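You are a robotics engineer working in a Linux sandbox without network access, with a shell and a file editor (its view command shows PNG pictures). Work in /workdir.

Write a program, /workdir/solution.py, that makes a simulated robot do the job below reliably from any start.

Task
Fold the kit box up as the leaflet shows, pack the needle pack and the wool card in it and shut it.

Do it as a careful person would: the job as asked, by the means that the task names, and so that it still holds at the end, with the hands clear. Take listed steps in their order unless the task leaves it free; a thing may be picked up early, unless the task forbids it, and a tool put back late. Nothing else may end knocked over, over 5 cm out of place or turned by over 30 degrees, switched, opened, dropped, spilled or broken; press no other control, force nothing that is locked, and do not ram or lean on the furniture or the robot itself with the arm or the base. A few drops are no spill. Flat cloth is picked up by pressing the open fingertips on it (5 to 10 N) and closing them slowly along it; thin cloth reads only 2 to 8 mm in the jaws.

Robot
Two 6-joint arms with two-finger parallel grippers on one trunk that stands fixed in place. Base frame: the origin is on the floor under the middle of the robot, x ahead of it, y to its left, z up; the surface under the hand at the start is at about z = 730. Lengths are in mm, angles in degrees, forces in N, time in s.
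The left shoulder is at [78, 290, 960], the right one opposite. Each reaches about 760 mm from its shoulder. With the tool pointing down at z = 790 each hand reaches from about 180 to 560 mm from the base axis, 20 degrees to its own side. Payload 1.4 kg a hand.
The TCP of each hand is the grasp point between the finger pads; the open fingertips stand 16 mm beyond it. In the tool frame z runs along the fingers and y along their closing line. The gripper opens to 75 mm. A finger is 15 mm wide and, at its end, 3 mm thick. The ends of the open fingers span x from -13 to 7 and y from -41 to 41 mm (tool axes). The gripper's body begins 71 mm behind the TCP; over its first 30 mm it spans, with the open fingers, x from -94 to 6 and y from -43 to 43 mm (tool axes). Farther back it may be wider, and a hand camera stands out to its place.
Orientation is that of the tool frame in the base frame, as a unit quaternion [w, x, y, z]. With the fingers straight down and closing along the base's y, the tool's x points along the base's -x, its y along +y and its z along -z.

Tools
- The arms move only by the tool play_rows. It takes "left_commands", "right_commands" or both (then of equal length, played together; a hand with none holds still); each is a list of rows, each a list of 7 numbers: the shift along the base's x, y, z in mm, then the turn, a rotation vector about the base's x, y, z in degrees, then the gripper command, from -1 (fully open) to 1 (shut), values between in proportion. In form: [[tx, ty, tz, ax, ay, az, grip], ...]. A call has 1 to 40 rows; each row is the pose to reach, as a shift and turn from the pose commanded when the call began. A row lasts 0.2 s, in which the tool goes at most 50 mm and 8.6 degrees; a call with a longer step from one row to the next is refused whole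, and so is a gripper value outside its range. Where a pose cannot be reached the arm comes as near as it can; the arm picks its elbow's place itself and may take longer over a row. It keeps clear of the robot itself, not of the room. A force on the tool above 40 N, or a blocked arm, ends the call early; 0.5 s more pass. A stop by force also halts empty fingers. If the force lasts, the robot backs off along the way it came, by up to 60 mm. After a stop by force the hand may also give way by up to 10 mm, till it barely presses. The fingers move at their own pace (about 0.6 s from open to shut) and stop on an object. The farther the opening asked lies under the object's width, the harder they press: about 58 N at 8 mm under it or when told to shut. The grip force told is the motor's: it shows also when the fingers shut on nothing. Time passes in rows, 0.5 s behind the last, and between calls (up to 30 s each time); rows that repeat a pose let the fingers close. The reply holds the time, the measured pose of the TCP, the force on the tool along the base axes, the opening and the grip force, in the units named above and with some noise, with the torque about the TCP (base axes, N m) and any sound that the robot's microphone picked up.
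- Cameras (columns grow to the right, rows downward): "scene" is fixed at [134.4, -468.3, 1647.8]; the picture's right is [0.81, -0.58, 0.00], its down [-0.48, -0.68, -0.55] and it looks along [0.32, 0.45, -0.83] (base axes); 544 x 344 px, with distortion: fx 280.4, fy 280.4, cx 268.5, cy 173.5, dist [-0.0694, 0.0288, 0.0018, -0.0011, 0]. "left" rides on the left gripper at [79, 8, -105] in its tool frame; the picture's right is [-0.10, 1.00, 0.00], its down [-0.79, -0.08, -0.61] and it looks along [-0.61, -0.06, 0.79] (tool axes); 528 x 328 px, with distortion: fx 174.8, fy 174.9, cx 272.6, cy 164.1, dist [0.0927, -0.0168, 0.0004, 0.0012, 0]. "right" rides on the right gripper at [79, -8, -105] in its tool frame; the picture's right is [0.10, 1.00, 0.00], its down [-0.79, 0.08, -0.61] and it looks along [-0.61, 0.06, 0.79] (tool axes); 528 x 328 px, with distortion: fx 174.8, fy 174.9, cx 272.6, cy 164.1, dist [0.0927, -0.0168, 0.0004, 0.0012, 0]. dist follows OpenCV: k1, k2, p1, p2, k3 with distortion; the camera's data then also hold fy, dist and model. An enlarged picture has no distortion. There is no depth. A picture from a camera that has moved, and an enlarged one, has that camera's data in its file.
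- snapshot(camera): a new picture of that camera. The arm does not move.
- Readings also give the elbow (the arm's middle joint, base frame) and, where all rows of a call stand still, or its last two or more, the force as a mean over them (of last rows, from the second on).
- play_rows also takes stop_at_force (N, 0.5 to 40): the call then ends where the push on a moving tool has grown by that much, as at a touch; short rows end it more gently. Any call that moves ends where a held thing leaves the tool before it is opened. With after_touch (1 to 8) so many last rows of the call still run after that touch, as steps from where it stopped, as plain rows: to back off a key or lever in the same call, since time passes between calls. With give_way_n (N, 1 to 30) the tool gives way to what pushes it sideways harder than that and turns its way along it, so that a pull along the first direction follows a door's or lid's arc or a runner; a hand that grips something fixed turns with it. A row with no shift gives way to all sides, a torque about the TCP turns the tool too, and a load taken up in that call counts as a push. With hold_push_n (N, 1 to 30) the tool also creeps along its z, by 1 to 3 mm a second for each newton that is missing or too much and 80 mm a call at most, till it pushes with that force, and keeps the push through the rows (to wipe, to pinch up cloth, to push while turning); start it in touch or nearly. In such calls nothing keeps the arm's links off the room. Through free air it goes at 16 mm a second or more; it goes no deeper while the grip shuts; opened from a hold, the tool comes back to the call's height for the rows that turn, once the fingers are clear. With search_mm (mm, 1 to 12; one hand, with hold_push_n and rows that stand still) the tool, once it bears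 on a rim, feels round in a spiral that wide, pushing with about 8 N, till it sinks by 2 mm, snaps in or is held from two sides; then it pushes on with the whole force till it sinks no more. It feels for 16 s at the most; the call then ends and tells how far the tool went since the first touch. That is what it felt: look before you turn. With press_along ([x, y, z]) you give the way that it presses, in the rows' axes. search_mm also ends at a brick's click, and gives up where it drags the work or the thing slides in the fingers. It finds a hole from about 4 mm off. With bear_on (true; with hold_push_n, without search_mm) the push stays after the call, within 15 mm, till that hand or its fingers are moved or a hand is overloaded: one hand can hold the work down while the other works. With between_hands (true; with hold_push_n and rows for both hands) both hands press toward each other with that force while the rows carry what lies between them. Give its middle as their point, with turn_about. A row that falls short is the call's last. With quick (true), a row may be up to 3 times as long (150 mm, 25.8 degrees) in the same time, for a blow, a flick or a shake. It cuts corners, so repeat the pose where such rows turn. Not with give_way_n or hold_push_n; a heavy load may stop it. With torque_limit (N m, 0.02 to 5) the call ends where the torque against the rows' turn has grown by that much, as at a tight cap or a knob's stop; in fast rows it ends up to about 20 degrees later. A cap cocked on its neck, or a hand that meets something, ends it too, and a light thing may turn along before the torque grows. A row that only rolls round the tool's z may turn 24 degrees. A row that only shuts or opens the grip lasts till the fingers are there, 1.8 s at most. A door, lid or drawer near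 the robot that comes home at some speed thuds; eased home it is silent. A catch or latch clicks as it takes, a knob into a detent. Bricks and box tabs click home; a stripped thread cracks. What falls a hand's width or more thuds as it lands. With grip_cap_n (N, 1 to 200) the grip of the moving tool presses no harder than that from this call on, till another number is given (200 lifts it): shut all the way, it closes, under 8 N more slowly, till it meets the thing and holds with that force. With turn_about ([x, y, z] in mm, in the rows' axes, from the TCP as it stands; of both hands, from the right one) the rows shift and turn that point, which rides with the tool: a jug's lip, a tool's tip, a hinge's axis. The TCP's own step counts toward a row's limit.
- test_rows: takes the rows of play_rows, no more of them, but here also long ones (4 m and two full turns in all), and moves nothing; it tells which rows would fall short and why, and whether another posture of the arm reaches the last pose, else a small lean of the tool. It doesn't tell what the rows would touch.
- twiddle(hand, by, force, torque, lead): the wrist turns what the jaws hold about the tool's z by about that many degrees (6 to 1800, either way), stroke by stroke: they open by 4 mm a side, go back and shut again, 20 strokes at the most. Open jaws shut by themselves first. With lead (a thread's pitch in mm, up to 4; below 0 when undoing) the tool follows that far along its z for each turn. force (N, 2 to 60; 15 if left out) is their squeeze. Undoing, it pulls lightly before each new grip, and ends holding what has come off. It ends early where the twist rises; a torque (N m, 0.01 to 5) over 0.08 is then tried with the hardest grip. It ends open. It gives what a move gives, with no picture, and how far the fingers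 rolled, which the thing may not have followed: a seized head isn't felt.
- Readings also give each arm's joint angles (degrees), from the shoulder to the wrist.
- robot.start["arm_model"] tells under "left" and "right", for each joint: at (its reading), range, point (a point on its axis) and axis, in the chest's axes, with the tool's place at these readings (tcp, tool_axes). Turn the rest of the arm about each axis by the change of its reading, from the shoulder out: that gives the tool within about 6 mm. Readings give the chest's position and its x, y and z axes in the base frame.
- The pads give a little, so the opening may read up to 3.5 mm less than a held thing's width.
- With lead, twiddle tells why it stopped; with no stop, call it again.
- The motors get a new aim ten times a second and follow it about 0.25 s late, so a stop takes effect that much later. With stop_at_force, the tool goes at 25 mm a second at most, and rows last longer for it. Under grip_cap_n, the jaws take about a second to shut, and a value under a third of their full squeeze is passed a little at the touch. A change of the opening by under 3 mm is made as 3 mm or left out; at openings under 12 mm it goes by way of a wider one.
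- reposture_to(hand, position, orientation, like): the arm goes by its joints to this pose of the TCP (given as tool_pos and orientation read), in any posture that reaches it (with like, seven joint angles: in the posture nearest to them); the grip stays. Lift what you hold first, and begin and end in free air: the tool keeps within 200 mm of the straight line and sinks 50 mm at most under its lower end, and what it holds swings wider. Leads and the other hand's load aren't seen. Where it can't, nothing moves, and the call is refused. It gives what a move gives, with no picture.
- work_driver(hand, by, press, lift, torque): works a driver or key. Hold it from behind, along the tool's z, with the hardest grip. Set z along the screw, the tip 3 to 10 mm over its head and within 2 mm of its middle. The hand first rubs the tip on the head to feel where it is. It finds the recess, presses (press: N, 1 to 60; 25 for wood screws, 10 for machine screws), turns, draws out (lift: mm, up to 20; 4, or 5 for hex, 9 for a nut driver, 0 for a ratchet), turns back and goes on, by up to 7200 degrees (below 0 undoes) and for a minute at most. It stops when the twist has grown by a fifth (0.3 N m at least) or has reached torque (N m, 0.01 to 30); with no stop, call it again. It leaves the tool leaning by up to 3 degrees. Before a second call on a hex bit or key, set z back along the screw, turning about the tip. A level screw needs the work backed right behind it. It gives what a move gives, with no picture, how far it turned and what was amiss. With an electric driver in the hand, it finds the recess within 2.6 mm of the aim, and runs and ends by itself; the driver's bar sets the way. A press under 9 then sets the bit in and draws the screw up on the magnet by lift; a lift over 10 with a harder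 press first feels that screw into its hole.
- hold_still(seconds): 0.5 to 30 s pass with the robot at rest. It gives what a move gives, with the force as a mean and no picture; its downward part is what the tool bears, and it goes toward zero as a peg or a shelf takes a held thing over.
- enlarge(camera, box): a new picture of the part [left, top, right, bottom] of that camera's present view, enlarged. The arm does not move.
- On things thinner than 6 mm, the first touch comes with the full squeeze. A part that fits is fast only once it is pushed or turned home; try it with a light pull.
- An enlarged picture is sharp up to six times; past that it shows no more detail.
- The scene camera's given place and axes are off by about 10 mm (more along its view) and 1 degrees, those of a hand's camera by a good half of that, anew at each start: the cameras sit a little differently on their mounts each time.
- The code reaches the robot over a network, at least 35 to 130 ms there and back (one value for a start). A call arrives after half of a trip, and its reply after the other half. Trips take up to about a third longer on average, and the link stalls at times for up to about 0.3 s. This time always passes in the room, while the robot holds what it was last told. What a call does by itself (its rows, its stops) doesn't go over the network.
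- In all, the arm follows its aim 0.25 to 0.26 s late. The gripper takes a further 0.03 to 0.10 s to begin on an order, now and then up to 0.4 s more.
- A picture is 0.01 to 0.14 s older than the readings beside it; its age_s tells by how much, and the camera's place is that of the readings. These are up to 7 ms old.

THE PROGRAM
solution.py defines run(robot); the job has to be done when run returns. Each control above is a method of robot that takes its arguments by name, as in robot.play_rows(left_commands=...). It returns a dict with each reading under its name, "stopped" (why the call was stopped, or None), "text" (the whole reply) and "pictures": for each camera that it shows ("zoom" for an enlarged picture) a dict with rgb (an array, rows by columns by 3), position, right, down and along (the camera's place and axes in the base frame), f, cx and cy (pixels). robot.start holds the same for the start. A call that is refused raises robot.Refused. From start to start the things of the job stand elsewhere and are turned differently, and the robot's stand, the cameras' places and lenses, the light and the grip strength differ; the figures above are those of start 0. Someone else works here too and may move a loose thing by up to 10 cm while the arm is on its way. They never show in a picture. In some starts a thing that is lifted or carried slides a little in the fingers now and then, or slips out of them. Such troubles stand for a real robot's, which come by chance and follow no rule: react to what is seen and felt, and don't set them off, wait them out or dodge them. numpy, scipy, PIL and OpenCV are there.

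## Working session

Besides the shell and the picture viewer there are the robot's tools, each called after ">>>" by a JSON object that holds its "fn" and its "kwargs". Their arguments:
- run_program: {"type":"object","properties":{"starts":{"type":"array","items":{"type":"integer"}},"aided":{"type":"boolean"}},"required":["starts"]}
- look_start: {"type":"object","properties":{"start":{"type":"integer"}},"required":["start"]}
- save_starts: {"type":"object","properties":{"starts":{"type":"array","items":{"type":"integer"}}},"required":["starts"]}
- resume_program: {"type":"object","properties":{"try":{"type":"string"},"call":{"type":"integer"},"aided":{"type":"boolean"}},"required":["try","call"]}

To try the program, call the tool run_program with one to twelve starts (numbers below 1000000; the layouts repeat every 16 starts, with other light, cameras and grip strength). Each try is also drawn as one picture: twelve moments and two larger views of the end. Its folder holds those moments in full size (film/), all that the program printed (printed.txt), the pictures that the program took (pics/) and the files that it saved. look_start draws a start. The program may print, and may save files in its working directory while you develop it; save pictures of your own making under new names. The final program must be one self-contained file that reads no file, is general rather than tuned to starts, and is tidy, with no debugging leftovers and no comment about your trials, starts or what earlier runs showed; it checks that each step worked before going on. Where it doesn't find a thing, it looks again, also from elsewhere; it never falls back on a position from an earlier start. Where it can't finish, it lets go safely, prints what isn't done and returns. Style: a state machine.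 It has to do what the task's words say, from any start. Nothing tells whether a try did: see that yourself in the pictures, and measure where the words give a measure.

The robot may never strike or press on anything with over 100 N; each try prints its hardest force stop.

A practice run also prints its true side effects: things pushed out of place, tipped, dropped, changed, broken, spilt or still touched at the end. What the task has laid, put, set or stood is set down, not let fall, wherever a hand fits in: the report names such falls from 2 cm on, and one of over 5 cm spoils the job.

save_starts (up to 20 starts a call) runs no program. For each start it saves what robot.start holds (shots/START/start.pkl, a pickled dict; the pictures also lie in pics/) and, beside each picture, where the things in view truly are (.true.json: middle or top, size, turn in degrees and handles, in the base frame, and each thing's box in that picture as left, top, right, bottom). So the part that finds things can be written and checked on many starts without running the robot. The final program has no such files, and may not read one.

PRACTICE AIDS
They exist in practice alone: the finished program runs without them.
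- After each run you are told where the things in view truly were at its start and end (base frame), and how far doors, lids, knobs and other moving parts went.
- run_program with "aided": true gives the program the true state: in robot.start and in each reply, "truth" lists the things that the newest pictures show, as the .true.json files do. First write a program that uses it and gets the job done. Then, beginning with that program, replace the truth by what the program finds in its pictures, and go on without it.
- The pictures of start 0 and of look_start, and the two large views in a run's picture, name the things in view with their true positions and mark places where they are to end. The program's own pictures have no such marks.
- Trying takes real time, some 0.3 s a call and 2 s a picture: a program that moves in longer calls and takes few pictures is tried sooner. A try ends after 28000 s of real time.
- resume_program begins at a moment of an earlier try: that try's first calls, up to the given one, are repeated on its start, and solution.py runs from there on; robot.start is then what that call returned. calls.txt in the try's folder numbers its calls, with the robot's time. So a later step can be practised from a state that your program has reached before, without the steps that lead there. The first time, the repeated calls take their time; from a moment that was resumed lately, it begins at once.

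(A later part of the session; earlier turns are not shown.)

```bash
cd /workdir && cat src/c_box.py && cat src/e_move.py
```

```text
# ---------------------------------------------------------------- the box

CARD = 3.0


def mirrored(outline):
    return [(-u, v) for u, v in outline[::-1]]


_SIDE = [(86.5, -73.4), (137.5, -73.4), (137.5, 73.4), (86.5, 73.4)]
_FRONT_EAR = [(89.8, -132.3), (126, -132.3), (135.7, -113), (135.7, -73.4), (89.8, -73.4)]
_BACK_EAR = [(90, 73.4), (136, 73.4), (136, 111.3), (125.7, 131), (90, 131)]
_WING = [(82, 133.5), (83.3, 133.5), (91.3, 135.4), (99.5, 141), (107.6, 150.4), (116.6, 163.8), (125.3, 180.3),
         (125.6, 246.6), (82, 263.4)]
_INNER = [(30, -182), (32, -184.9), (63.5, -184.9), (65, -182), (80.5, -182), (83.8, -134.5)]

# name: parent, a point on the crease, the way out from the crease, outline; all on the flat blank,
# with u across it and v toward the lid
PANELS = {
    "floor": (None, (0, 0), (0, 1), [(-86.5, -76.5), (86.5, -76.5), (86.5, 76.5), (-86.5, 76.5)]),
    "left side": ("floor", (-86.5, 0), (-1, 0), mirrored(_SIDE)),
    "right side": ("floor", (86.5, 0), (1, 0), _SIDE),
    "left front ear": ("left side", (-113, -73.4), (0, -1), mirrored(_FRONT_EAR)),
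    "right front ear": ("right side", (113, -73.4), (0, -1), _FRONT_EAR),
    "left back ear": ("left side", (-113, 73.4), (0, 1), mirrored(_BACK_EAR)),
    "right back ear": ("right side", (113, 73.4), (0, 1), _BACK_EAR),
    "front wall": ("floor", (0, -76.5), (0, -1), [(-88.2, -127.5), (88.2, -127.5), (88.2, -76.5), (-88.2, -76.5)]),
    "wall top": ("front wall", (0, -127.5), (0, -1),
                 [(-84.2, -134.5), (84.2, -134.5), (84.2, -127.5), (-84.2, -127.5)]),
    "inner wall": ("wall top", (0, -134.5), (0, -1), _INNER + mirrored(_INNER)),
    "back wall": ("floor", (0, 76.5), (0, 1), [(-86.5, 76.5), (86.5, 76.5), (86.5, 127.5), (-86.5, 127.5)]),
    "lid": ("back wall", (0, 127.5), (0, 1), [(-83.3, 127.5), (83.3, 127.5), (83.3, 270.5), (-83.3, 270.5)]),
    "left lid wing": ("lid", (-82, 213), (-1, 0), mirrored(_WING)),
    "right lid wing": ("lid", (82, 213), (1, 0), _WING),
    "lid flap": ("lid", (0, 270.5), (0, 1), [(-77.4, 270.5), (77.4, 270.5), (66, 312.5), (-66, 312.5)]),
}
CREASES = list(PANELS)[1:]
FRONT = ["front wall", "wall top", "inner wall"]
LOCKED = dict(zip(FRONT, (90, 85, 95)))


def _rim():
    """Points round every panel: panel number, place, and the outward normal, on the flat blank."""
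    rows = []
    for index, (_, _, _, outline) in enumerate(PANELS.values()):
        corners = vec(*outline)
        sense = np.sign(cv2.contourArea(corners.astype("f4"), True))
        for a, b in zip(corners, np.roll(corners, -1, 0)):
            count, (du, dv) = int(np.linalg.norm(b - a) / 5) + 1, unit(b - a) * sense
            rows += [(index, *(a + (b - a) * i / count), 0, dv * (i > 0), -du * (i > 0), 0) for i in range(count)]
    rows = vec(*rows)
    return rows[:, 0].astype(int), rows[:, 1:4], rows[:, 4:]


def _faces():
    """Points across every panel: panel number and place on the flat blank."""
    rows = vec(*[(index, u, v, 0) for index, (_, _, _, outline) in enumerate(PANELS.values())
                 for u in range(-132, 133, 12) for v in range(-180, 313, 12)
                 if cv2.pointPolygonTest(np.float32(outline), (u, v), False) > 0])
    return rows[:, 0].astype(int), rows[:, 1:]


RIM_PANEL, RIM, RIM_NORMAL = _rim()
FACE_PANEL, FACE = _faces()


def springback(peak):
    """The angle at which a crease comes to rest after it was bent to a peak."""
    return max(0.0, 0.62 * (peak - 12))


class Crease:
    """A crease in space: a point on it, the way its flap would lie unfolded, and its parent's inner normal."""

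    def __init__(self, point, out, up, length, angle):
        self.point, self.out, self.up, self.length, self.angle = point, out, up, length, angle

    def radial(self, angle):
        return self.out * cosd(angle) + self.up * sind(angle)

    def normal(self, angle):
        return self.up * cosd(angle) - self.out * sind(angle)

    def at(self, angle, radius):
        return self.point + radius * self.radial(angle)

    def face(self, angle, radius):
        """A point on the outer face of the flap."""
        return self.at(angle, radius) - CARD / 2 * self.normal(angle)


class Box:
    """Where the blank lies and how far each crease is folded."""

    def __init__(self, x, y, yaw, angles=None):
        self.x, self.y, self.yaw = x, y, yaw
        self.angles = dict(angles or {name: 0.0 for name in CREASES})

    def but(self, angles):
        return Box(self.x, self.y, self.yaw, {**self.angles, **angles})

    @property
    def back(self):
        return heading(self.yaw + 90)

    @property
    def away(self):
        return heading(self.yaw) * np.sign(cosd(self.yaw))

    def pair(self, part):
        """The names of the two panels of a kind, the one farther from the robot first."""
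        return [f"{side} {part}" for side in (("right", "left") if cosd(self.yaw) > 0 else ("left", "right"))]

    def toward(self, goal, share):
        return Box(self.x + (goal.x - self.x) * share, self.y + (goal.y - self.y) * share,
                   self.yaw + wrapped(goal.yaw - self.yaw) * share, self.angles)

    def place(self, away, back, up=0.0):
        """A point counted from the floor's middle: away from the robot, toward the lid, and up from the table."""
        return vec(self.x, self.y, TABLE + up) + away * self.away + back * self.back

    @cached_property
    def frames(self):
        """For each panel the turn and shift that take flat blank points (u, v, 0) into the base frame."""
        frames = {}
        for name, (parent, point, (du, dv), _) in PANELS.items():
            if parent is None:
                frames[name] = turn(Z * self.yaw), vec(self.x, self.y, TABLE + CARD / 2)
                continue
            R, t = frames[parent]
            fold, pivot = turn(vec(dv, -du, 0) * self.angles[name]), vec(*point, 0)
            frames[name] = R @ fold, t + R @ (pivot - fold @ pivot)
        return frames

    def placed(self, panels, points):
        R, t = (np.array(part)[panels] for part in zip(*self.frames.values()))
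        return np.einsum("nij,nj->ni", R, points) + t

    @cached_property
    def rim(self):
        """The rim points in space, their outward normals, and the normals of their panels."""
        points = self.placed(RIM_PANEL, RIM)
        return points, self.placed(RIM_PANEL, RIM + RIM_NORMAL) - points, self.placed(RIM_PANEL, RIM + Z) - points

    @cached_property
    def cloud(self):
        """Points all over the card."""
        return np.vstack([self.rim[0], self.placed(FACE_PANEL, FACE)])

    @cached_property
    def standing(self):
        """The points of the card that stand above the table."""
        return self.cloud[self.cloud[:, 2] > TABLE + 12]

    def middle(self, name):
        return self.rim[0][RIM_PANEL == list(PANELS).index(name)].mean(0)

    def crease(self, name, shift=(0, 0, 0)):
        parent, point, out, outline = PANELS[name]
        R, t = self.frames[parent]
        length = 47.5 if name == "inner wall" else max((vec(*corner) - point) @ out for corner in outline)
        return Crease(t + R @ vec(*point, 0) + shift, R @ vec(*out, 0), R[:, 2], length, self.angles[name])

    def flap(self, name, shift=(0, 0, 0)):
        """A level crease, with its flap's angle counted from the table."""
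        crease, out = self.crease(name, shift), turn(Z * self.yaw) @ vec(*PANELS[name][2], 0)
        radial = crease.radial(crease.angle)
        slope = (np.degrees(np.arctan2(radial[2], radial @ out)) + 30) % 360 - 30
        return Crease(crease.point, out, Z, crease.length, slope)


# ---------------------------------------------------------------- getting about and looking

HAND_CAMERA = vec(79, 0, -105)
GAZE = vec(-sind(18), 0, cosd(18))   # the middle of what the fingers leave free of the picture


def fingertip(R, toward, width, tilt=0):
    """The tool point at the end of the pad of the finger that lies toward a direction; if tilted, its low corner."""
    return vec(6 * np.sign(tilt), np.sign(R[:, 1] @ toward) * width / 2, 16)


def leaning(camera_side, lean, toward=None):
    """The tool pointing down, with its wrist leant toward a direction (by default the camera's side)."""
    toward = camera_side if toward is None else toward
    return turn(np.cross(Z, toward) * lean) @ tool_axes(-Z, camera_side)


def bulk(hand, aim):
    """Balls (x, y, z, radius) that cover the hand and, with the last five, the wrist and the forearm."""
    half = aim.width / 2
    tool = [(x, side * y, z, radius) for side in (1, -1) for x, y, z, radius in (
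        (0, half + 2, 10, 7), (-10, half + 4, -12, 16), (-14, half + 10, -48, 22), (-50, half + 10, -48, 22),
        (-18, 25, -86, 30), (-70, 25, -86, 32))]
    tool = vec(*tool, (-44, 0, -125, 38), (*HAND_CAMERA, 25), (40, 0, -100, 12))
    tool[:, :3] = aim.tcp + tool[:, :3] @ aim.R.T
    _, elbow, wrist, centre = forward(hand, inverse(hand, aim.tcp, aim.R)[0])[2]
    return vec(*tool, (*centre, 70), (*wrist, 68), *[(*(wrist + (elbow - wrist) * t), 50) for t in (0.3, 0.6, 1)])


def gap(one, two):
    return np.min(cdist(one[:, :3], two[:, :3]) - one[:, 3:] - two[:, 3])


def clearance(hand, aim, points):
    balls = bulk(hand, aim)[:-5]
    return np.min(cdist(balls[:, :3], points) - balls[:, 3:], initial=100)


def best(options, what):
    """The choice with the highest score among (score, choice) pairs."""
    if not options:
        raise Trouble(f"no way was found to {what}")
    return max(options, key=lambda option: option[0])[1]


class Mover(Body):
    """Free moves round the box, and pictures that keep its model true."""

    def __init__(self, robot):
        super().__init__(robot)
        self.box = None
        self.table_edge, self.far_limit = 0.0, np.inf
        self.framing = {}

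    def balls(self, hand):
        return bulk(hand, self.arms[hand].aim)

    def holding(self, hand):
        return self.arms[hand].aim.force.any()

    def above(self, hand, aim, margin=20):
        """The aim, lifted till the hand and its load pass over the box and over low things."""
        balls = bulk(hand, aim)[:-5]
        if self.carrying:
            balls = np.vstack([balls, [(*(aim.tcp + aim.R @ point), 18) for point in self.carrying]])
        lift = np.max(TABLE + (5 if self.carrying else 45) + balls[:, 3] - balls[:, 2])
        if self.box:
            cloud = self.box.cloud
            reach = (balls[:, 3:] + margin) ** 2 - cdist(balls[:, :2], cloud[:, :2], "sqeuclidean")
            lift = max(lift, np.max(np.where(reach > 0, cloud[:, 2] + np.sqrt(abs(reach)) - balls[:, 2:3], 0)))
        return aim.but(max(lift, 0) * Z)

    def route(self, hand, aim):
        """Up, across by the joints, and down to an aim."""
        arm = self.arms[hand]
        start, end = (arm.reachable(self.above(hand, a.about(TIP).but(force=(0, 0, 0))))
                      for a in (arm.aim.but(width=max(arm.aim.width, aim.width)), aim))
        q0, q1 = arm.joints(start)[0], arm.joints(end)[0]
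        count = int(max(abs(q1 - q0).max() / 7, np.linalg.norm(end.place - start.place) / 30)) + 2
        across = [arm.aim_at(q, start.width) for q in np.linspace(q0, q1, count)]
        heights = np.maximum([self.above(hand, a).place[2] for a in across], min(start.place[2], end.place[2]))
        heights = np.minimum(np.maximum.accumulate(heights), np.maximum.accumulate(heights[::-1])[::-1])
        heights = [heights[max(i - 1, 0):i + 2].max() for i in range(count)]
        way = [a.but((height - a.place[2]) * Z, width=aim.width) for a, height in zip(across, heights)]
        return [start.but(width=arm.aim.width), *map(arm.reachable, way), end, aim]

    def travel(self, hand, aim, yielding=False):
        """Go to an aim through free air. The other hand makes way first, unless it holds the box."""
        arm = self.arms[hand]
        if arm.unsure:
            self.lift(hand, 30)
            arm.regain()
        way = self.route(hand, aim)
        if not yielding and not self.holding(other(hand)):
            if min(gap(bulk(hand, step), self.balls(other(hand))) for step in way) < 25:
                self.park(other(hand))
        arm.trim[:] = 0
        if not self.move(hand, *way, aim, stride=40, swing=7.5):
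            raise Trouble(f"the {hand} hand was stopped on its way")

    def park(self, hand):
        place = arm_foot(hand) * (1, 1.6, 1) + 190 * X
        aim = Aim(place - 15 * Z, leaning(unit(arm_foot(hand) - place), 0), OPEN)
        if np.linalg.norm(self.arms[hand].place() - aim.place) > 30:
            self.travel(hand, aim, yielding=True)

    def approach(self, hand, aim, within=2.0):
        self.travel(hand, aim)
        self.settle(hand, within=within)

    def lift(self, hand, by=40):
        arm = self.arms[hand]
        eased = arm.aim.but(force=(0, 0, 0))
        self.move(hand, eased, arm.reachable(eased.but(by * Z)))

    def let_go(self, hand, width=30, by=45):
        """Open the jaws and draw them back along the fingers."""
        arm = self.arms[hand]
        self.move(hand, arm.aim.but(force=(0, 0, 0), width=width))
        self.move(hand, arm.reachable(arm.aim.but(-by * arm.aim.R[:, 2])))

    def picture(self, hand):
        view = View(self.arms[hand], self.robot.snapshot(camera=hand)["pictures"][hand], self.balls(other(hand)))
        if self.arms[hand].width > OPEN - 3:
            self.framing[hand] = view
        return view

    def viewpoints(self, hand, target, distance):
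        """The free poses from which a hand's camera faces a target."""
        arm, home, aims = self.arms[hand], bearing(arm_foot(hand) - target), []
        holder = self.balls(other(hand)) if self.holding(other(hand)) else None
        for side, lean, roll in product(range(-105, 106, 35), (-15, 5, 25, 42), (-28, 0, 28)):
            R = turn(heading(home + side) * roll) @ leaning(heading(home + side), lean)
            aim = Aim(target, R, OPEN, HAND_CAMERA + distance * GAZE).about(TIP)
            if arm.room([aim]) > 4:
                aim = self.above(hand, aim, 30)
                balls = bulk(hand, aim)
                if (arm.room([aim]) > 4 and np.max(balls[:-5, 0] + balls[:-5, 3]) < self.far_limit
                        and (holder is None or gap(balls, holder) > 35)):
                    aims.append(aim)
        return aims

    def foresee(self, hand, fit, aims):
        return fit.foresee([self.framing[hand].imagined(aim) for aim in aims], self.balls(other(hand)), self.table_edge)

    def look(self, hand, folded=(), touched=()):
        """Measure where the box lies, the creases that were just folded, and those that may have shifted a little."""
        arm, views = self.arms[hand], []
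        creases = {**dict.fromkeys(touched, 4.0), **dict.fromkeys(folded, 25.0)}
        wanted = vec(1, 1, 0.4, *[1.2 if name in folded else 4 for name in creases])
        fit = Fit(views, self.box, creases)
        if not self.holding(other(hand)):
            self.park(other(hand))
        for _ in range(5):
            box = fit.box
            target = 0.3 * box.place(0, 0) + 0.7 * np.mean([box.middle(name) for name in folded or ["floor"]], axis=0)
            aims = self.viewpoints(hand, target, 240) or self.viewpoints(hand, target, 360)
            options = [(-np.sum((doubt / wanted) ** 2) - 0.004 * abs(arm.joints(aim)[0] - arm.q).max(), aim)
                       for aim, (doubt, _) in zip(aims, self.foresee(hand, fit, aims))]
            self.travel(hand, best(options, "look at the box"))
            views.append(self.picture(hand))
            fit = Fit(views, self.box, creases).search().refine()
            if fit.share < 0.7:
                views = views[-1:]
                moved = Fit(views, self.box, place=(40, 40, 16)).search((1, 0.5, 0.25, 0.12)).box
                fit = Fit(views, moved, creases).search().refine()
            if fit.share >= 0.7 and fit.count > 40:
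                self.box = fit.box.but({name: self.box.angles[name] for name in creases})
                if len(views) > bool(folded) and np.all(np.sqrt(np.diag(fit.covariance)) < 3 * wanted):
                    self.box = fit.box
                    return
        raise Trouble("the box does not show as it should")
```

```bash
cd /workdir && cat src/f_fold.py
```

```text
# ---------------------------------------------------------------- handling the card

def astride(crease, roll, tilt, camera_side):
    """The tool with its jaws across a crease, leant out over the flap by roll and along the crease by tilt."""
    along = np.cross(Z, crease.out)
    return turn(along * roll) @ leaning(along * np.sign(along @ camera_side), tilt)


class Stroke:
    """One finger stands on the card inside a crease; the other takes the flap's edge and rolls it over.

    A low flap only comes up part of the way. A high one is then squeezed on to the peak angle.
    """

    def __init__(self, flap, side, tilt, roll, peak, widest):
        length, start = flap.length, max(flap.angle, 0)
        self.flap, self.side, self.tilt, self.low = flap, side, tilt, start < 18
        self.load, self.cap = (23, 15) if self.low else (23, 13)
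        self.foot = min(length, (64 if start < 25 else 61) - length * cosd(max(0, start - 3)), 10 + start, widest)
        roll, first = min(roll, asind((length - 9) / self.foot)), -3 if self.low else 0
        squeeze, self.way = 14 if self.low else 9, []
        for angle in np.linspace(first, roll, int((roll - first) / 7) + 2):
            rise = min(length, length * sind(start) + self.foot * sind(angle))
            span = np.sqrt(length ** 2 - rise ** 2) + self.foot * cosd(angle) + 1.5
            self.way.append(self.stand(angle, span).but(width=span - squeeze))
        self.opened = self.stand(first, min(OPEN, self.way[0].width + squeeze + 13))
        self.released = self.stand(roll, OPEN)
        self.clear = self.stand(min(roll, 25), OPEN).but(55 * Z, force=(0, 0, 0))
        self.peak, self.closing = roll + asind(rise / length), []
        if rise > length * sind(55):
            self.peak = min(peak, roll + 94 + asind((self.foot * cosd(roll) - 2.4) / length))
            last = (self.foot * sind(self.peak) + 1.5 + 3 * sind(roll) * cosd(self.peak)) / sind(self.peak - roll)
            self.closing = [self.stand(roll, width) for width in np.linspace(self.way[-1].width, last, 3)[1:]]
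        self.roll = roll

    def stand(self, roll, width):
        R, inward = astride(self.flap, -roll, self.tilt, self.side), -self.flap.out
        return Aim(self.flap.point + self.foot * inward + (CARD / 2 + 3 * sind(max(roll, 0))) * Z, R, width,
                   fingertip(R, inward, width, self.tilt), -self.load * Z)


def along_flap(flap, side, slope, depth):
    """The shut fingers on a flap of this slope, so deep from its edge."""
    return Aim(flap.at(slope, flap.length - depth), astride(flap, 90 - slope, 0, side), 0)


def pull_way(box, shift, depth, slope):
    """Holding the inner wall, draw the front wall up against the ears."""
    way, start = [], box.angles["front wall"]
    for t in np.linspace(0, 1, 13)[1:]:
        angle = start + (90 - start) * t
        folded = box.but({"front wall": angle})
        inner, wall = folded.flap("inner wall", shift), folded.flap("front wall")
        R = astride(inner, (90 - slope) * (1 - t) - 10 * t, 0, -box.away)
        way.append(Aim(inner.point, R, 0, TIP + (inner.length - depth) * Z,
                       (0.5 + 4.3 * t) * wall.normal(angle) - 3.5 * (1 - t) * wall.radial(angle)))
    return way


def carry_way(box, shift):
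    """With one open finger, bring the front wall upright and the inner wall over the ears."""
    rest, top, inner = (box.angles[name] for name in FRONT)
    way = []
    for *angles, push in ((rest, top, inner, 0), (65, top + 3, inner + 2, 1), (78, top + 8, inner + 4, 2),
                          (88, top + 15, inner + 8, 2.5), (88, top + 25, inner + 15, 3), (88, 82, inner + 25, 3.5),
                          (88, 92, 50, 4)):
        flap = box.but(dict(zip(FRONT, angles))).flap("inner wall", shift)
        R = astride(flap, 40, 0, -box.away)
        way.append(Aim(flap.face(flap.angle, 28), R, 46, fingertip(R, box.back, 48), push * flap.normal(flap.angle)))
    return way


def lid_push(box, back_wall, lid, push=0.0, pull=0.0):
    """The shut fingertips on the outside of the lid, at these angles of the back wall and of the lid."""
    flap = box.but({"back wall": back_wall, "lid": lid}).flap("lid")
    R = astride(flap, max(114 - flap.angle, 15), 0, -box.away)
    return Aim(flap.face(flap.angle, 65), R, 0, fingertip(R, -flap.out, 5),
               push * flap.normal(flap.angle) + pull * flap.radial(flap.angle))


def cup(box, lean, depth=None, out=0.0, force=(0, 0, 0), width=13):
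    """The jaws astride the top of the front wall, so that the inner finger is a ramp for the lid's flap."""
    R, depth = leaning(-box.away, lean, -box.back), depth or width * sind(lean)
    return Aim(box.place(0, -78 - out, 54 - depth), R, width, fingertip(R, -box.back, width), force)


class Folder(Mover):
    """The handgrips that fold the box. Each leaves in the model the angles that it should have made."""

    @property
    def lid_hand(self):
        return "left" if self.box.back[1] > 0 else "right"

    @property
    def front_hand(self):
        return other(self.lid_hand)

    def press(self, hand, aim, force, yielding=False):
        """Come down on the card and bear on it."""
        self.travel(hand, aim.but(8 * Z), yielding)
        self.settle(hand, within=2)
        self.move(hand, aim.but(-3 * Z), aim.but(force=-force * Z), stride=6)

    def hold(self, hand, places, work, force):
        """Hold the box down at one of these places, as far as may be from the other hand's work."""
        arm, busy, options = self.arms[hand], np.vstack([bulk(other(hand), aim) for aim in work]), []
        for place, side, lean in product(places, range(-90, 91, 30), (0, 15, 30)):
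            R = leaning(heading(bearing(arm_foot(hand) - place) + side), lean)
            aim = Aim(place, R, 0, fingertip(R, X, 0, lean))
            room = arm.room([aim.but(force=-force * Z), aim.but(80 * Z)])
            if room > 3:
                walls = self.box.standing[self.box.standing[:, 2] > place[2] + 6]
                options.append((min(gap(bulk(hand, aim), busy), 60) + 0.3 * min(room, 30)
                                + 3 * min(clearance(hand, aim, walls), 8), aim))
        self.press(hand, best(options, "hold the box down"), force, yielding=True)

    def work(self, hand, *aims, stride=10, swing=6, **options):
        """Move one hand while the other, which holds the box down, takes up its push."""
        hold, path = self.arms[other(hand)].aim, self.arms[hand].path(aims, stride, swing)
        counter = [hold.but(force=(*-0.7 * aim.force[:2], hold.force[2])) for aim in path]
        return self.move_both({hand: path, other(hand): counter}, stride=50, swing=9, **options)

    def slide(self, goal, load=14):
        """Bear on the card with both hands, and slide it to another place. The fingers slip by about a tenth."""
        stages, ways = [self.box.toward(goal, share) for share in np.linspace(0, 1.12, 5)], {}
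        front = (-30, 0, 25) if self.box.angles["front wall"] > 10 else (-130, -90, -50, -10)
        for hand, spots in ((self.front_hand, front), (self.lid_hand, (230, 195, 160))):
            options = []
            for spot, across, side, lean in product(spots, (0, -35), range(-90, 91, 30), (0, 15, 30)):
                places = [box.place(across, spot, CARD) for box in stages]
                R = leaning(heading(bearing(arm_foot(hand) - places[2]) + side), lean)
                way = [Aim(place, R, 0, fingertip(R, X, 0, lean)) for place in places]
                room = self.arms[hand].room([aim.but(lift * Z) for aim in way[::2] for lift in (-20, 60)])
                if room > 3:
                    free = min(clearance(hand, aim, box.standing) for aim, box in zip(way[::2], stages[::2]))
                    apart = [gap(bulk(hand, a), bulk(other(hand), b)) for a, b in zip(way, ways.get(other(hand), ()))]
                    options.append((min(room, 25) + 3 * min(free, 8) + min([50, *apart]) + 0.1 * abs(spot - 80)
                                    + 0.2 * across - 0.05 * abs(side) - 0.1 * lean, way))
            ways[hand] = best(options, "slide the box")
        for hand, way in ways.items():
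            self.press(hand, way[0], load)
        pull = {hand: 0.3 * load * unit(way[-1].place - way[0].place + 1e-3 * X) for hand, way in ways.items()}
        self.move_both({hand: [aim.but(force=pull[hand] - load * Z) for aim in way[1:]] for hand, way in ways.items()},
                       stride=10)
        for _ in range(4):
            lags = {hand: (way[-1].place - self.arms[hand].place(way[-1].point)) * (1, 1, 0)
                    for hand, way in ways.items()}
            if all(lags[hand] @ unit(pull[hand]) < 4 for hand in HANDS):
                break
            for hand, lag in lags.items():
                pull[hand] += lag / max(8, np.linalg.norm(lag) / 1.2)
            self.move_both({hand: [way[-1].but(force=pull[hand] - load * Z)] for hand, way in ways.items()})
        for arm in self.arms.values():
            arm.rest()
        self.move_both({hand: [arm.aim, arm.aim.but(20 * Z)] for hand, arm in self.arms.items()})
        self.box = goal

    def plan_stroke(self, name, hands, spots, peak, widest):
        """The hand and the stroke that fold a crease farthest within the arms' limits."""
        options = []
        for spot in spots:
            flap = self.box.flap(name, spot)
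            along = np.cross(Z, flap.out)
            others = self.box.standing[np.linalg.norm(np.cross(self.box.standing - flap.point, along), axis=1) > 58]
            rolls = {min(roll, peak - 95) for roll in ((45, 39, 33, 28) if flap.angle >= 27 else (33, 28))}
            for hand, facing, tilt, roll in product(hands, (1, -1), (0, 15, 28), rolls):
                arm, stroke = self.arms[hand], Stroke(flap, facing * along, tilt, roll, peak, widest)
                loaded = [stroke.opened, stroke.way[len(stroke.way) // 2], stroke.way[-1], stroke.released]
                free = [stroke.opened.but(55 * Z, force=(0, 0, 0)), stroke.clear]
                if min(arm.joints(aim)[1] for aim in loaded + free) > 0:
                    loaded = [arm.bearable(aim) for aim in loaded]
                    room, load = arm.room(loaded + free), min(-aim.force[2] for aim in loaded)
                    free_way = min(clearance(hand, aim, others) for aim in (stroke.opened, stroke.released))
                    options.append((8 * min(room, 4) + 0.1 * min(room, 20) + stroke.roll + 0.5 * stroke.peak
                                    - 0.2 * tilt + 2 * load + 2 * min(free_way, 5), (hand, stroke)))
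        return best(options, f"fold the {name}")

    def stroke(self, name, hands, spots, peak, widest=np.inf):
        """Fold a level crease by one stroke. Gives the hand."""
        hand, stroke = self.plan_stroke(name, hands, spots, peak, widest)
        arm = self.arms[hand]
        opened, *way, released = [arm.bearable(aim) for aim in (stroke.opened, *stroke.way, stroke.released)]
        if stroke.low:
            opened, way[0] = (aim.about(aim.point * (1, 0, 1)) for aim in (opened, way[0]))
        self.approach(hand, opened.but(6 * Z, force=(0, 0, 0)), within=1.2)
        self.move(hand, opened.but(-3 * Z, force=(0, 0, 0)), opened.but(force=opened.force / 3), stride=9)
        self.move(hand, opened)
        self.move(hand, way[0], grip_cap_n=stroke.cap)
        for first in range(1, len(way), 2):
            self.move(hand, *way[first:first + 2], swing=8)
        for aim in stroke.closing:
            self.move(hand, arm.bearable(aim), grip_cap_n=24)
        self.wait(3 if stroke.closing else 0.5)
        self.move(hand, released.but(force=0.55 * released.force))
        self.move(hand, released.but(force=-2 * Z))
        self.move(hand, released.but(8 * Z, force=(0, 0, 0)), stroke.clear)
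        self.box = self.box.but({name: max(self.box.angles[name], springback(stroke.peak))})
        return hand

    def ear_way(self, hand, name, peak):
        """The poses that take an ear from above and turn it in, with the camera on the side that suits the arm."""
        side, start = PANELS[name][0], self.box.angles[name]
        box = self.box.but({side: np.clip(self.box.angles[side], 80, 89)})
        crease, axis = box.crease(name), box.crease(side).radial(box.angles[side])
        options = []
        for ahead, (facing, radius) in product(range(0, 61, 10), ((-1, 43), (1, 47))):
            way = [Aim(crease.at(angle, radius) + 6 * axis, tool_axes(-axis, facing * crease.radial(angle)), 0)
                   for angle in np.linspace(start + ahead, peak, 16)]
            aside = max(0, crease.length * sind(ahead) - 22)
            way.insert(0, way[0].but(-aside * crease.normal(start + ahead), width=min(40 + ahead, OPEN)))
            options.append((min(self.arms[hand].room(way), 4), way))
        return best(options, f"fold the {name}")

    def fold_ear(self, hand, name, peak):
        way = self.ear_way(hand, name, peak)
        self.approach(hand, way[0].but(-28 * way[0].R[:, 2]))
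        self.move(hand, way[0], stride=14)
        self.move(hand, way[1].but(width=12))
        if self.grip(hand, 0, cap=30) > 1:
            self.move(hand, *way[1:], swing=8)
            self.wait(5)
            turned = [np.linalg.norm(rotvec(aim.R @ way[-1].R.T)) for aim in way]
            self.move(hand, *[aim for aim, angle in zip(way[:0:-1], turned[:0:-1]) if angle < 68], swing=8)
            self.box = self.box.but({name: springback(peak)})
        self.let_go(hand, 20, 35)

    def pull_front(self, hand):
        """Take the lifted inner wall by its faces, and with it bend the front wall up."""
        box, arm, shift = self.box, self.arms[hand], -20 * self.box.away
        flap = box.flap("inner wall", shift)
        slope = min(flap.angle + 30, 90)
        edge, along = flap.face(flap.angle, flap.length), flap.radial(slope)
        overlap = min(max(20 - flap.length + (edge - flap.point) @ along, 15), (edge[2] - TABLE - 2) / sind(slope))
        half = overlap * np.tan(np.radians(slope - flap.angle)) / 2
        first = along_flap(flap, -box.away, slope, 0).but(place=edge - overlap * along + half * flap.normal(slope),
                                                          width=2 * half + 22)
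        before = first.but((overlap + 8) * along)
        self.travel(hand, self.above(hand, before))
        self.hold(other(hand), [box.place(x, 45, CARD) for x in (-15, 0, 15)], pull_way(box, shift, 20, slope), 15)
        self.approach(hand, before)
        self.move(hand, first, stride=12)
        self.settle(hand, within=1.2)
        if self.grip(hand, 0, cap=20) > 1:
            depth = overlap
            if arm.width < 5:
                depth = np.clip(flap.length - (arm.place()[2] - flap.point[2]) / sind(slope), overlap - 4, overlap + 12)
            self.move(hand, along_flap(flap, -box.away, slope, depth), stride=10, grip_cap_n=200)
            way = pull_way(box, shift, depth, slope)
            for part in (way[:4], way[4:8], way[8:]):
                self.move(hand, *part, stride=12)
            self.wait(4)
            self.move(hand, *[aim.but(force=aim.force * k) for aim, k in zip(way[10:5:-1], (0.7, 0.5, 0.3, 0.1, 0))])
            self.box = box.but({"front wall": 49, "inner wall": 26})
        self.let_go(hand, 36)
        self.lift(other(hand), 70)

    def bend_wall_top(self, hand):
        """Clamp the inner wall and the wall top together, and bend the crease below them."""
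        box = self.box
        wall, slope = box.flap("front wall", -5 * box.away), box.angles["front wall"] + box.angles["wall top"]
        slope += 0.87 * box.angles["inner wall"]

        def clamp(angle, width=0, down=0):
            R = astride(wall, 90 - angle, 15, -box.away)
            return Aim(wall.at(wall.angle, wall.length), R, width, TIP - Z, -down * Z)

        before = clamp(slope, 28).but(66 * wall.radial(slope))
        way = [clamp(angle, down=4) for angle in np.linspace(slope, wall.angle + 81, 4)[1:]]
        self.travel(hand, self.above(hand, before))
        self.hold(other(hand), [box.place(0, 170, CARD)], way, 15)
        self.approach(hand, before)
        self.move(hand, clamp(slope, 28), stride=15)
        self.settle(hand, within=1.2)
        if self.grip(hand, 0, cap=40) > 1:
            for aim in way:
                self.move(hand, aim)
            self.wait(2)
            self.move(hand, clamp(wall.angle + 51, down=1))
            self.box = box.but({"front wall": wall.angle - 7, "wall top": 41, "inner wall": 16})
        self.let_go(hand, 26, 65)
        self.lift(other(hand), 40)

    def lock_front(self, hand):
        """Carry the inner wall over the ears, and squeeze it against the front wall."""
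        box, shift = self.box, -20 * self.box.away
        way, wall = carry_way(box, shift), box.flap("front wall", shift)

        def squeeze(height, width, lean=0, push=0.0, down=0.0):
            R = astride(wall, lean, 0, -box.away)
            return Aim(wall.face(90, height - CARD / 2), R, width, fingertip(R, -box.back, width),
                       push * box.back - down * Z)

        before = way[0].but(-15 * box.back)
        self.travel(hand, self.above(hand, before))
        self.hold(other(hand), [box.place(x, 50, CARD) for x in (-15, 0, 15)], [*way, squeeze(12, 20)], 16)
        self.approach(hand, before)
        for aim in way:
            self.work(hand, aim)
        for step in ((32, 50, 28, 4.5), (30, 47, 15, 4.5), (24, 43, 4, 4), (17, 37, 0, 3), (12, 29, 0, 2)):
            self.work(hand, squeeze(*step, 1.5), grip_cap_n=25)
        self.work(hand, squeeze(11, 20, push=2))
        self.work(hand, squeeze(11, 10, push=1).but(width=0), grip_cap_n=200)
        self.work(hand, squeeze(9, 10, push=1, down=3).but(width=0), grip_cap_n=5)
        self.wait(1)
        self.work(hand, squeeze(11, 10).but(width=30), grip_cap_n=200)
        self.box = box.but(LOCKED)
        self.let_go(hand, 30, 65)
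        self.lift(other(hand), 70)

    def press_wall_top(self, hand, across):
        self.press(hand, Aim(self.box.place(across, -73, 55), leaning(-self.box.away, 0), 0), 12)
        self.wait(1)
        self.lift(hand)

    def lift_lid(self, hand):
        """Raise the lid by its near wing, so that the back wall's crease begins to give."""
        box, name, way = self.box, self.box.pair("lid wing")[1], []
        start, lid = box.angles["back wall"], box.angles["lid"]
        for angle in np.linspace(start, 44, 8):
            raised = box.but({"back wall": angle, "lid": lid + min((angle - start) / 2, 8), name: 90})
            flap = raised.flap("lid")
            along, normal = flap.radial(flap.angle), flap.normal(flap.angle)
            way.append(Aim(raised.crease(name).point + 10 * along + 22 * normal,
                           tool_axes(-normal * cosd(22) - along * sind(22), along), 0))
        before = way[0].but(-32 * way[0].R[:, 2], width=26)
        self.travel(hand, self.above(hand, before))
        self.hold(other(hand), [box.place(x, -10, CARD) for x in (-15, 0, 15)], way, 12)
        self.approach(hand, before)
        self.move(hand, way[0].but(width=26))
        if self.grip(hand, 0, cap=30) > 1:
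            self.move(hand, *way)
            self.wait(2)
            self.move(hand, *way[6:2:-1])
            self.box = box.but({"back wall": 12})
        self.let_go(hand, 22, 45)
        self.lift(other(hand), 70)

    def sweep_lid(self, hand):
        """With the back of the shut fingers under the lid's end, bend the back wall upright."""
        box, way = self.box, []
        start, lid = box.angles["back wall"], box.angles["lid"]
        R = astride(box.flap("lid"), 48, 0, -box.away)
        for angle in np.linspace(start, 91, 8):
            flap = box.but({"back wall": angle, "lid": lid + min(9, (angle - start) / 3)}).flap("lid", -15 * box.away)
            force = (min((angle - start) / 20, 1.3) * flap.normal(flap.angle)
                     - np.clip((55 - flap.angle) / 10, 0, 2) * flap.radial(flap.angle))
            way.append(Aim(flap.face(flap.angle, 143) - 20 * flap.radial(max(62, flap.angle)), R, 0,
                           fingertip(R, -box.back, 6), force))
        before = way[0].but(25 * box.back, force=(0, 0, 0))
        self.travel(hand, self.above(hand, before))
        self.hold(other(hand), [box.place(x, -10, CARD) for x in (-15, 0, 15)], way, 12)
        self.approach(hand, before)
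        self.work(hand, *way, stride=25)
        self.wait(4)
        self.work(hand, *[aim.but(force=0.3 * aim.force) for aim in way[:1:-1]], stride=25)
        self.move(hand, self.arms[hand].aim.but(40 * box.back, force=(0, 0, 0)))
        self.box = box.but({"back wall": 42})
        self.lift(other(hand), 70)

    def shut_lid(self, hand):
        """Push the lid over while the other hand holds the front wall and leads the flap in behind it."""
        box, guide = self.box, other(hand)
        rest, lid = box.angles["back wall"] + 4, box.angles["lid"]
        first = lid_push(box, rest, lid)

        def step(aim, lean, down):
            counter = 1.2 * box.back - down * Z - 0.8 * aim.force * (1, 1, 0)
            self.move_both({hand: [aim], guide: [cup(box, lean, force=counter)]}, stride=12)

        self.travel(hand, first.but(30 * box.back - 70 * first.R[:, 2]))
        self.move(hand, first.but(30 * box.back))
        self.travel(guide, cup(box, 42, 5.7, 12))
        self.settle(guide, hand, within=1.2)
        self.move(guide, cup(box, 42, 5.7, -2.5), stride=8, grip_cap_n=200)
        self.move(guide, cup(box, 42, 10, -2))
        self.move(guide, cup(box, 42, force=1.2 * box.back - 10 * Z))
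        self.move(hand, first)
        for wall, angle, push, pull, lean, down in (
                (62, 3, 0.7, 0, 42, 10), (88, 12, 1.9, 0, 42, 10), (90, 25, 2, 0.6, 42, 10), (90, 38, 2, 1.1, 42, 10),
                (90, 50, 2.2, 1.2, 42, 7), (90, 62, 2.6, 1.2, 42, 7), (90, 63, 3.5, 1, 32, 5), (90, 66, 7, 1, 20, 4),
                (90, 72, 13, 0, 20, 3), (90, 78, 13, -1, 23, 2), (90, 82, 11, -1, 28, 2), (90, 84, 6, -1, 47, 0)):
            step(lid_push(box, max(wall, rest), max(angle, lid), push, pull), lean, down)
        ramp = self.arms[guide].aim
        self.move(guide, ramp.but(-35 * ramp.R[:, 2], force=(0, 0, 0)))
        self.move(hand, lid_push(box, 90, 89, 6))
        self.wait(2)
        self.box = box.but({"back wall": 89, "lid": 92, "lid flap": 86})
        self.lift(hand, 50)
```

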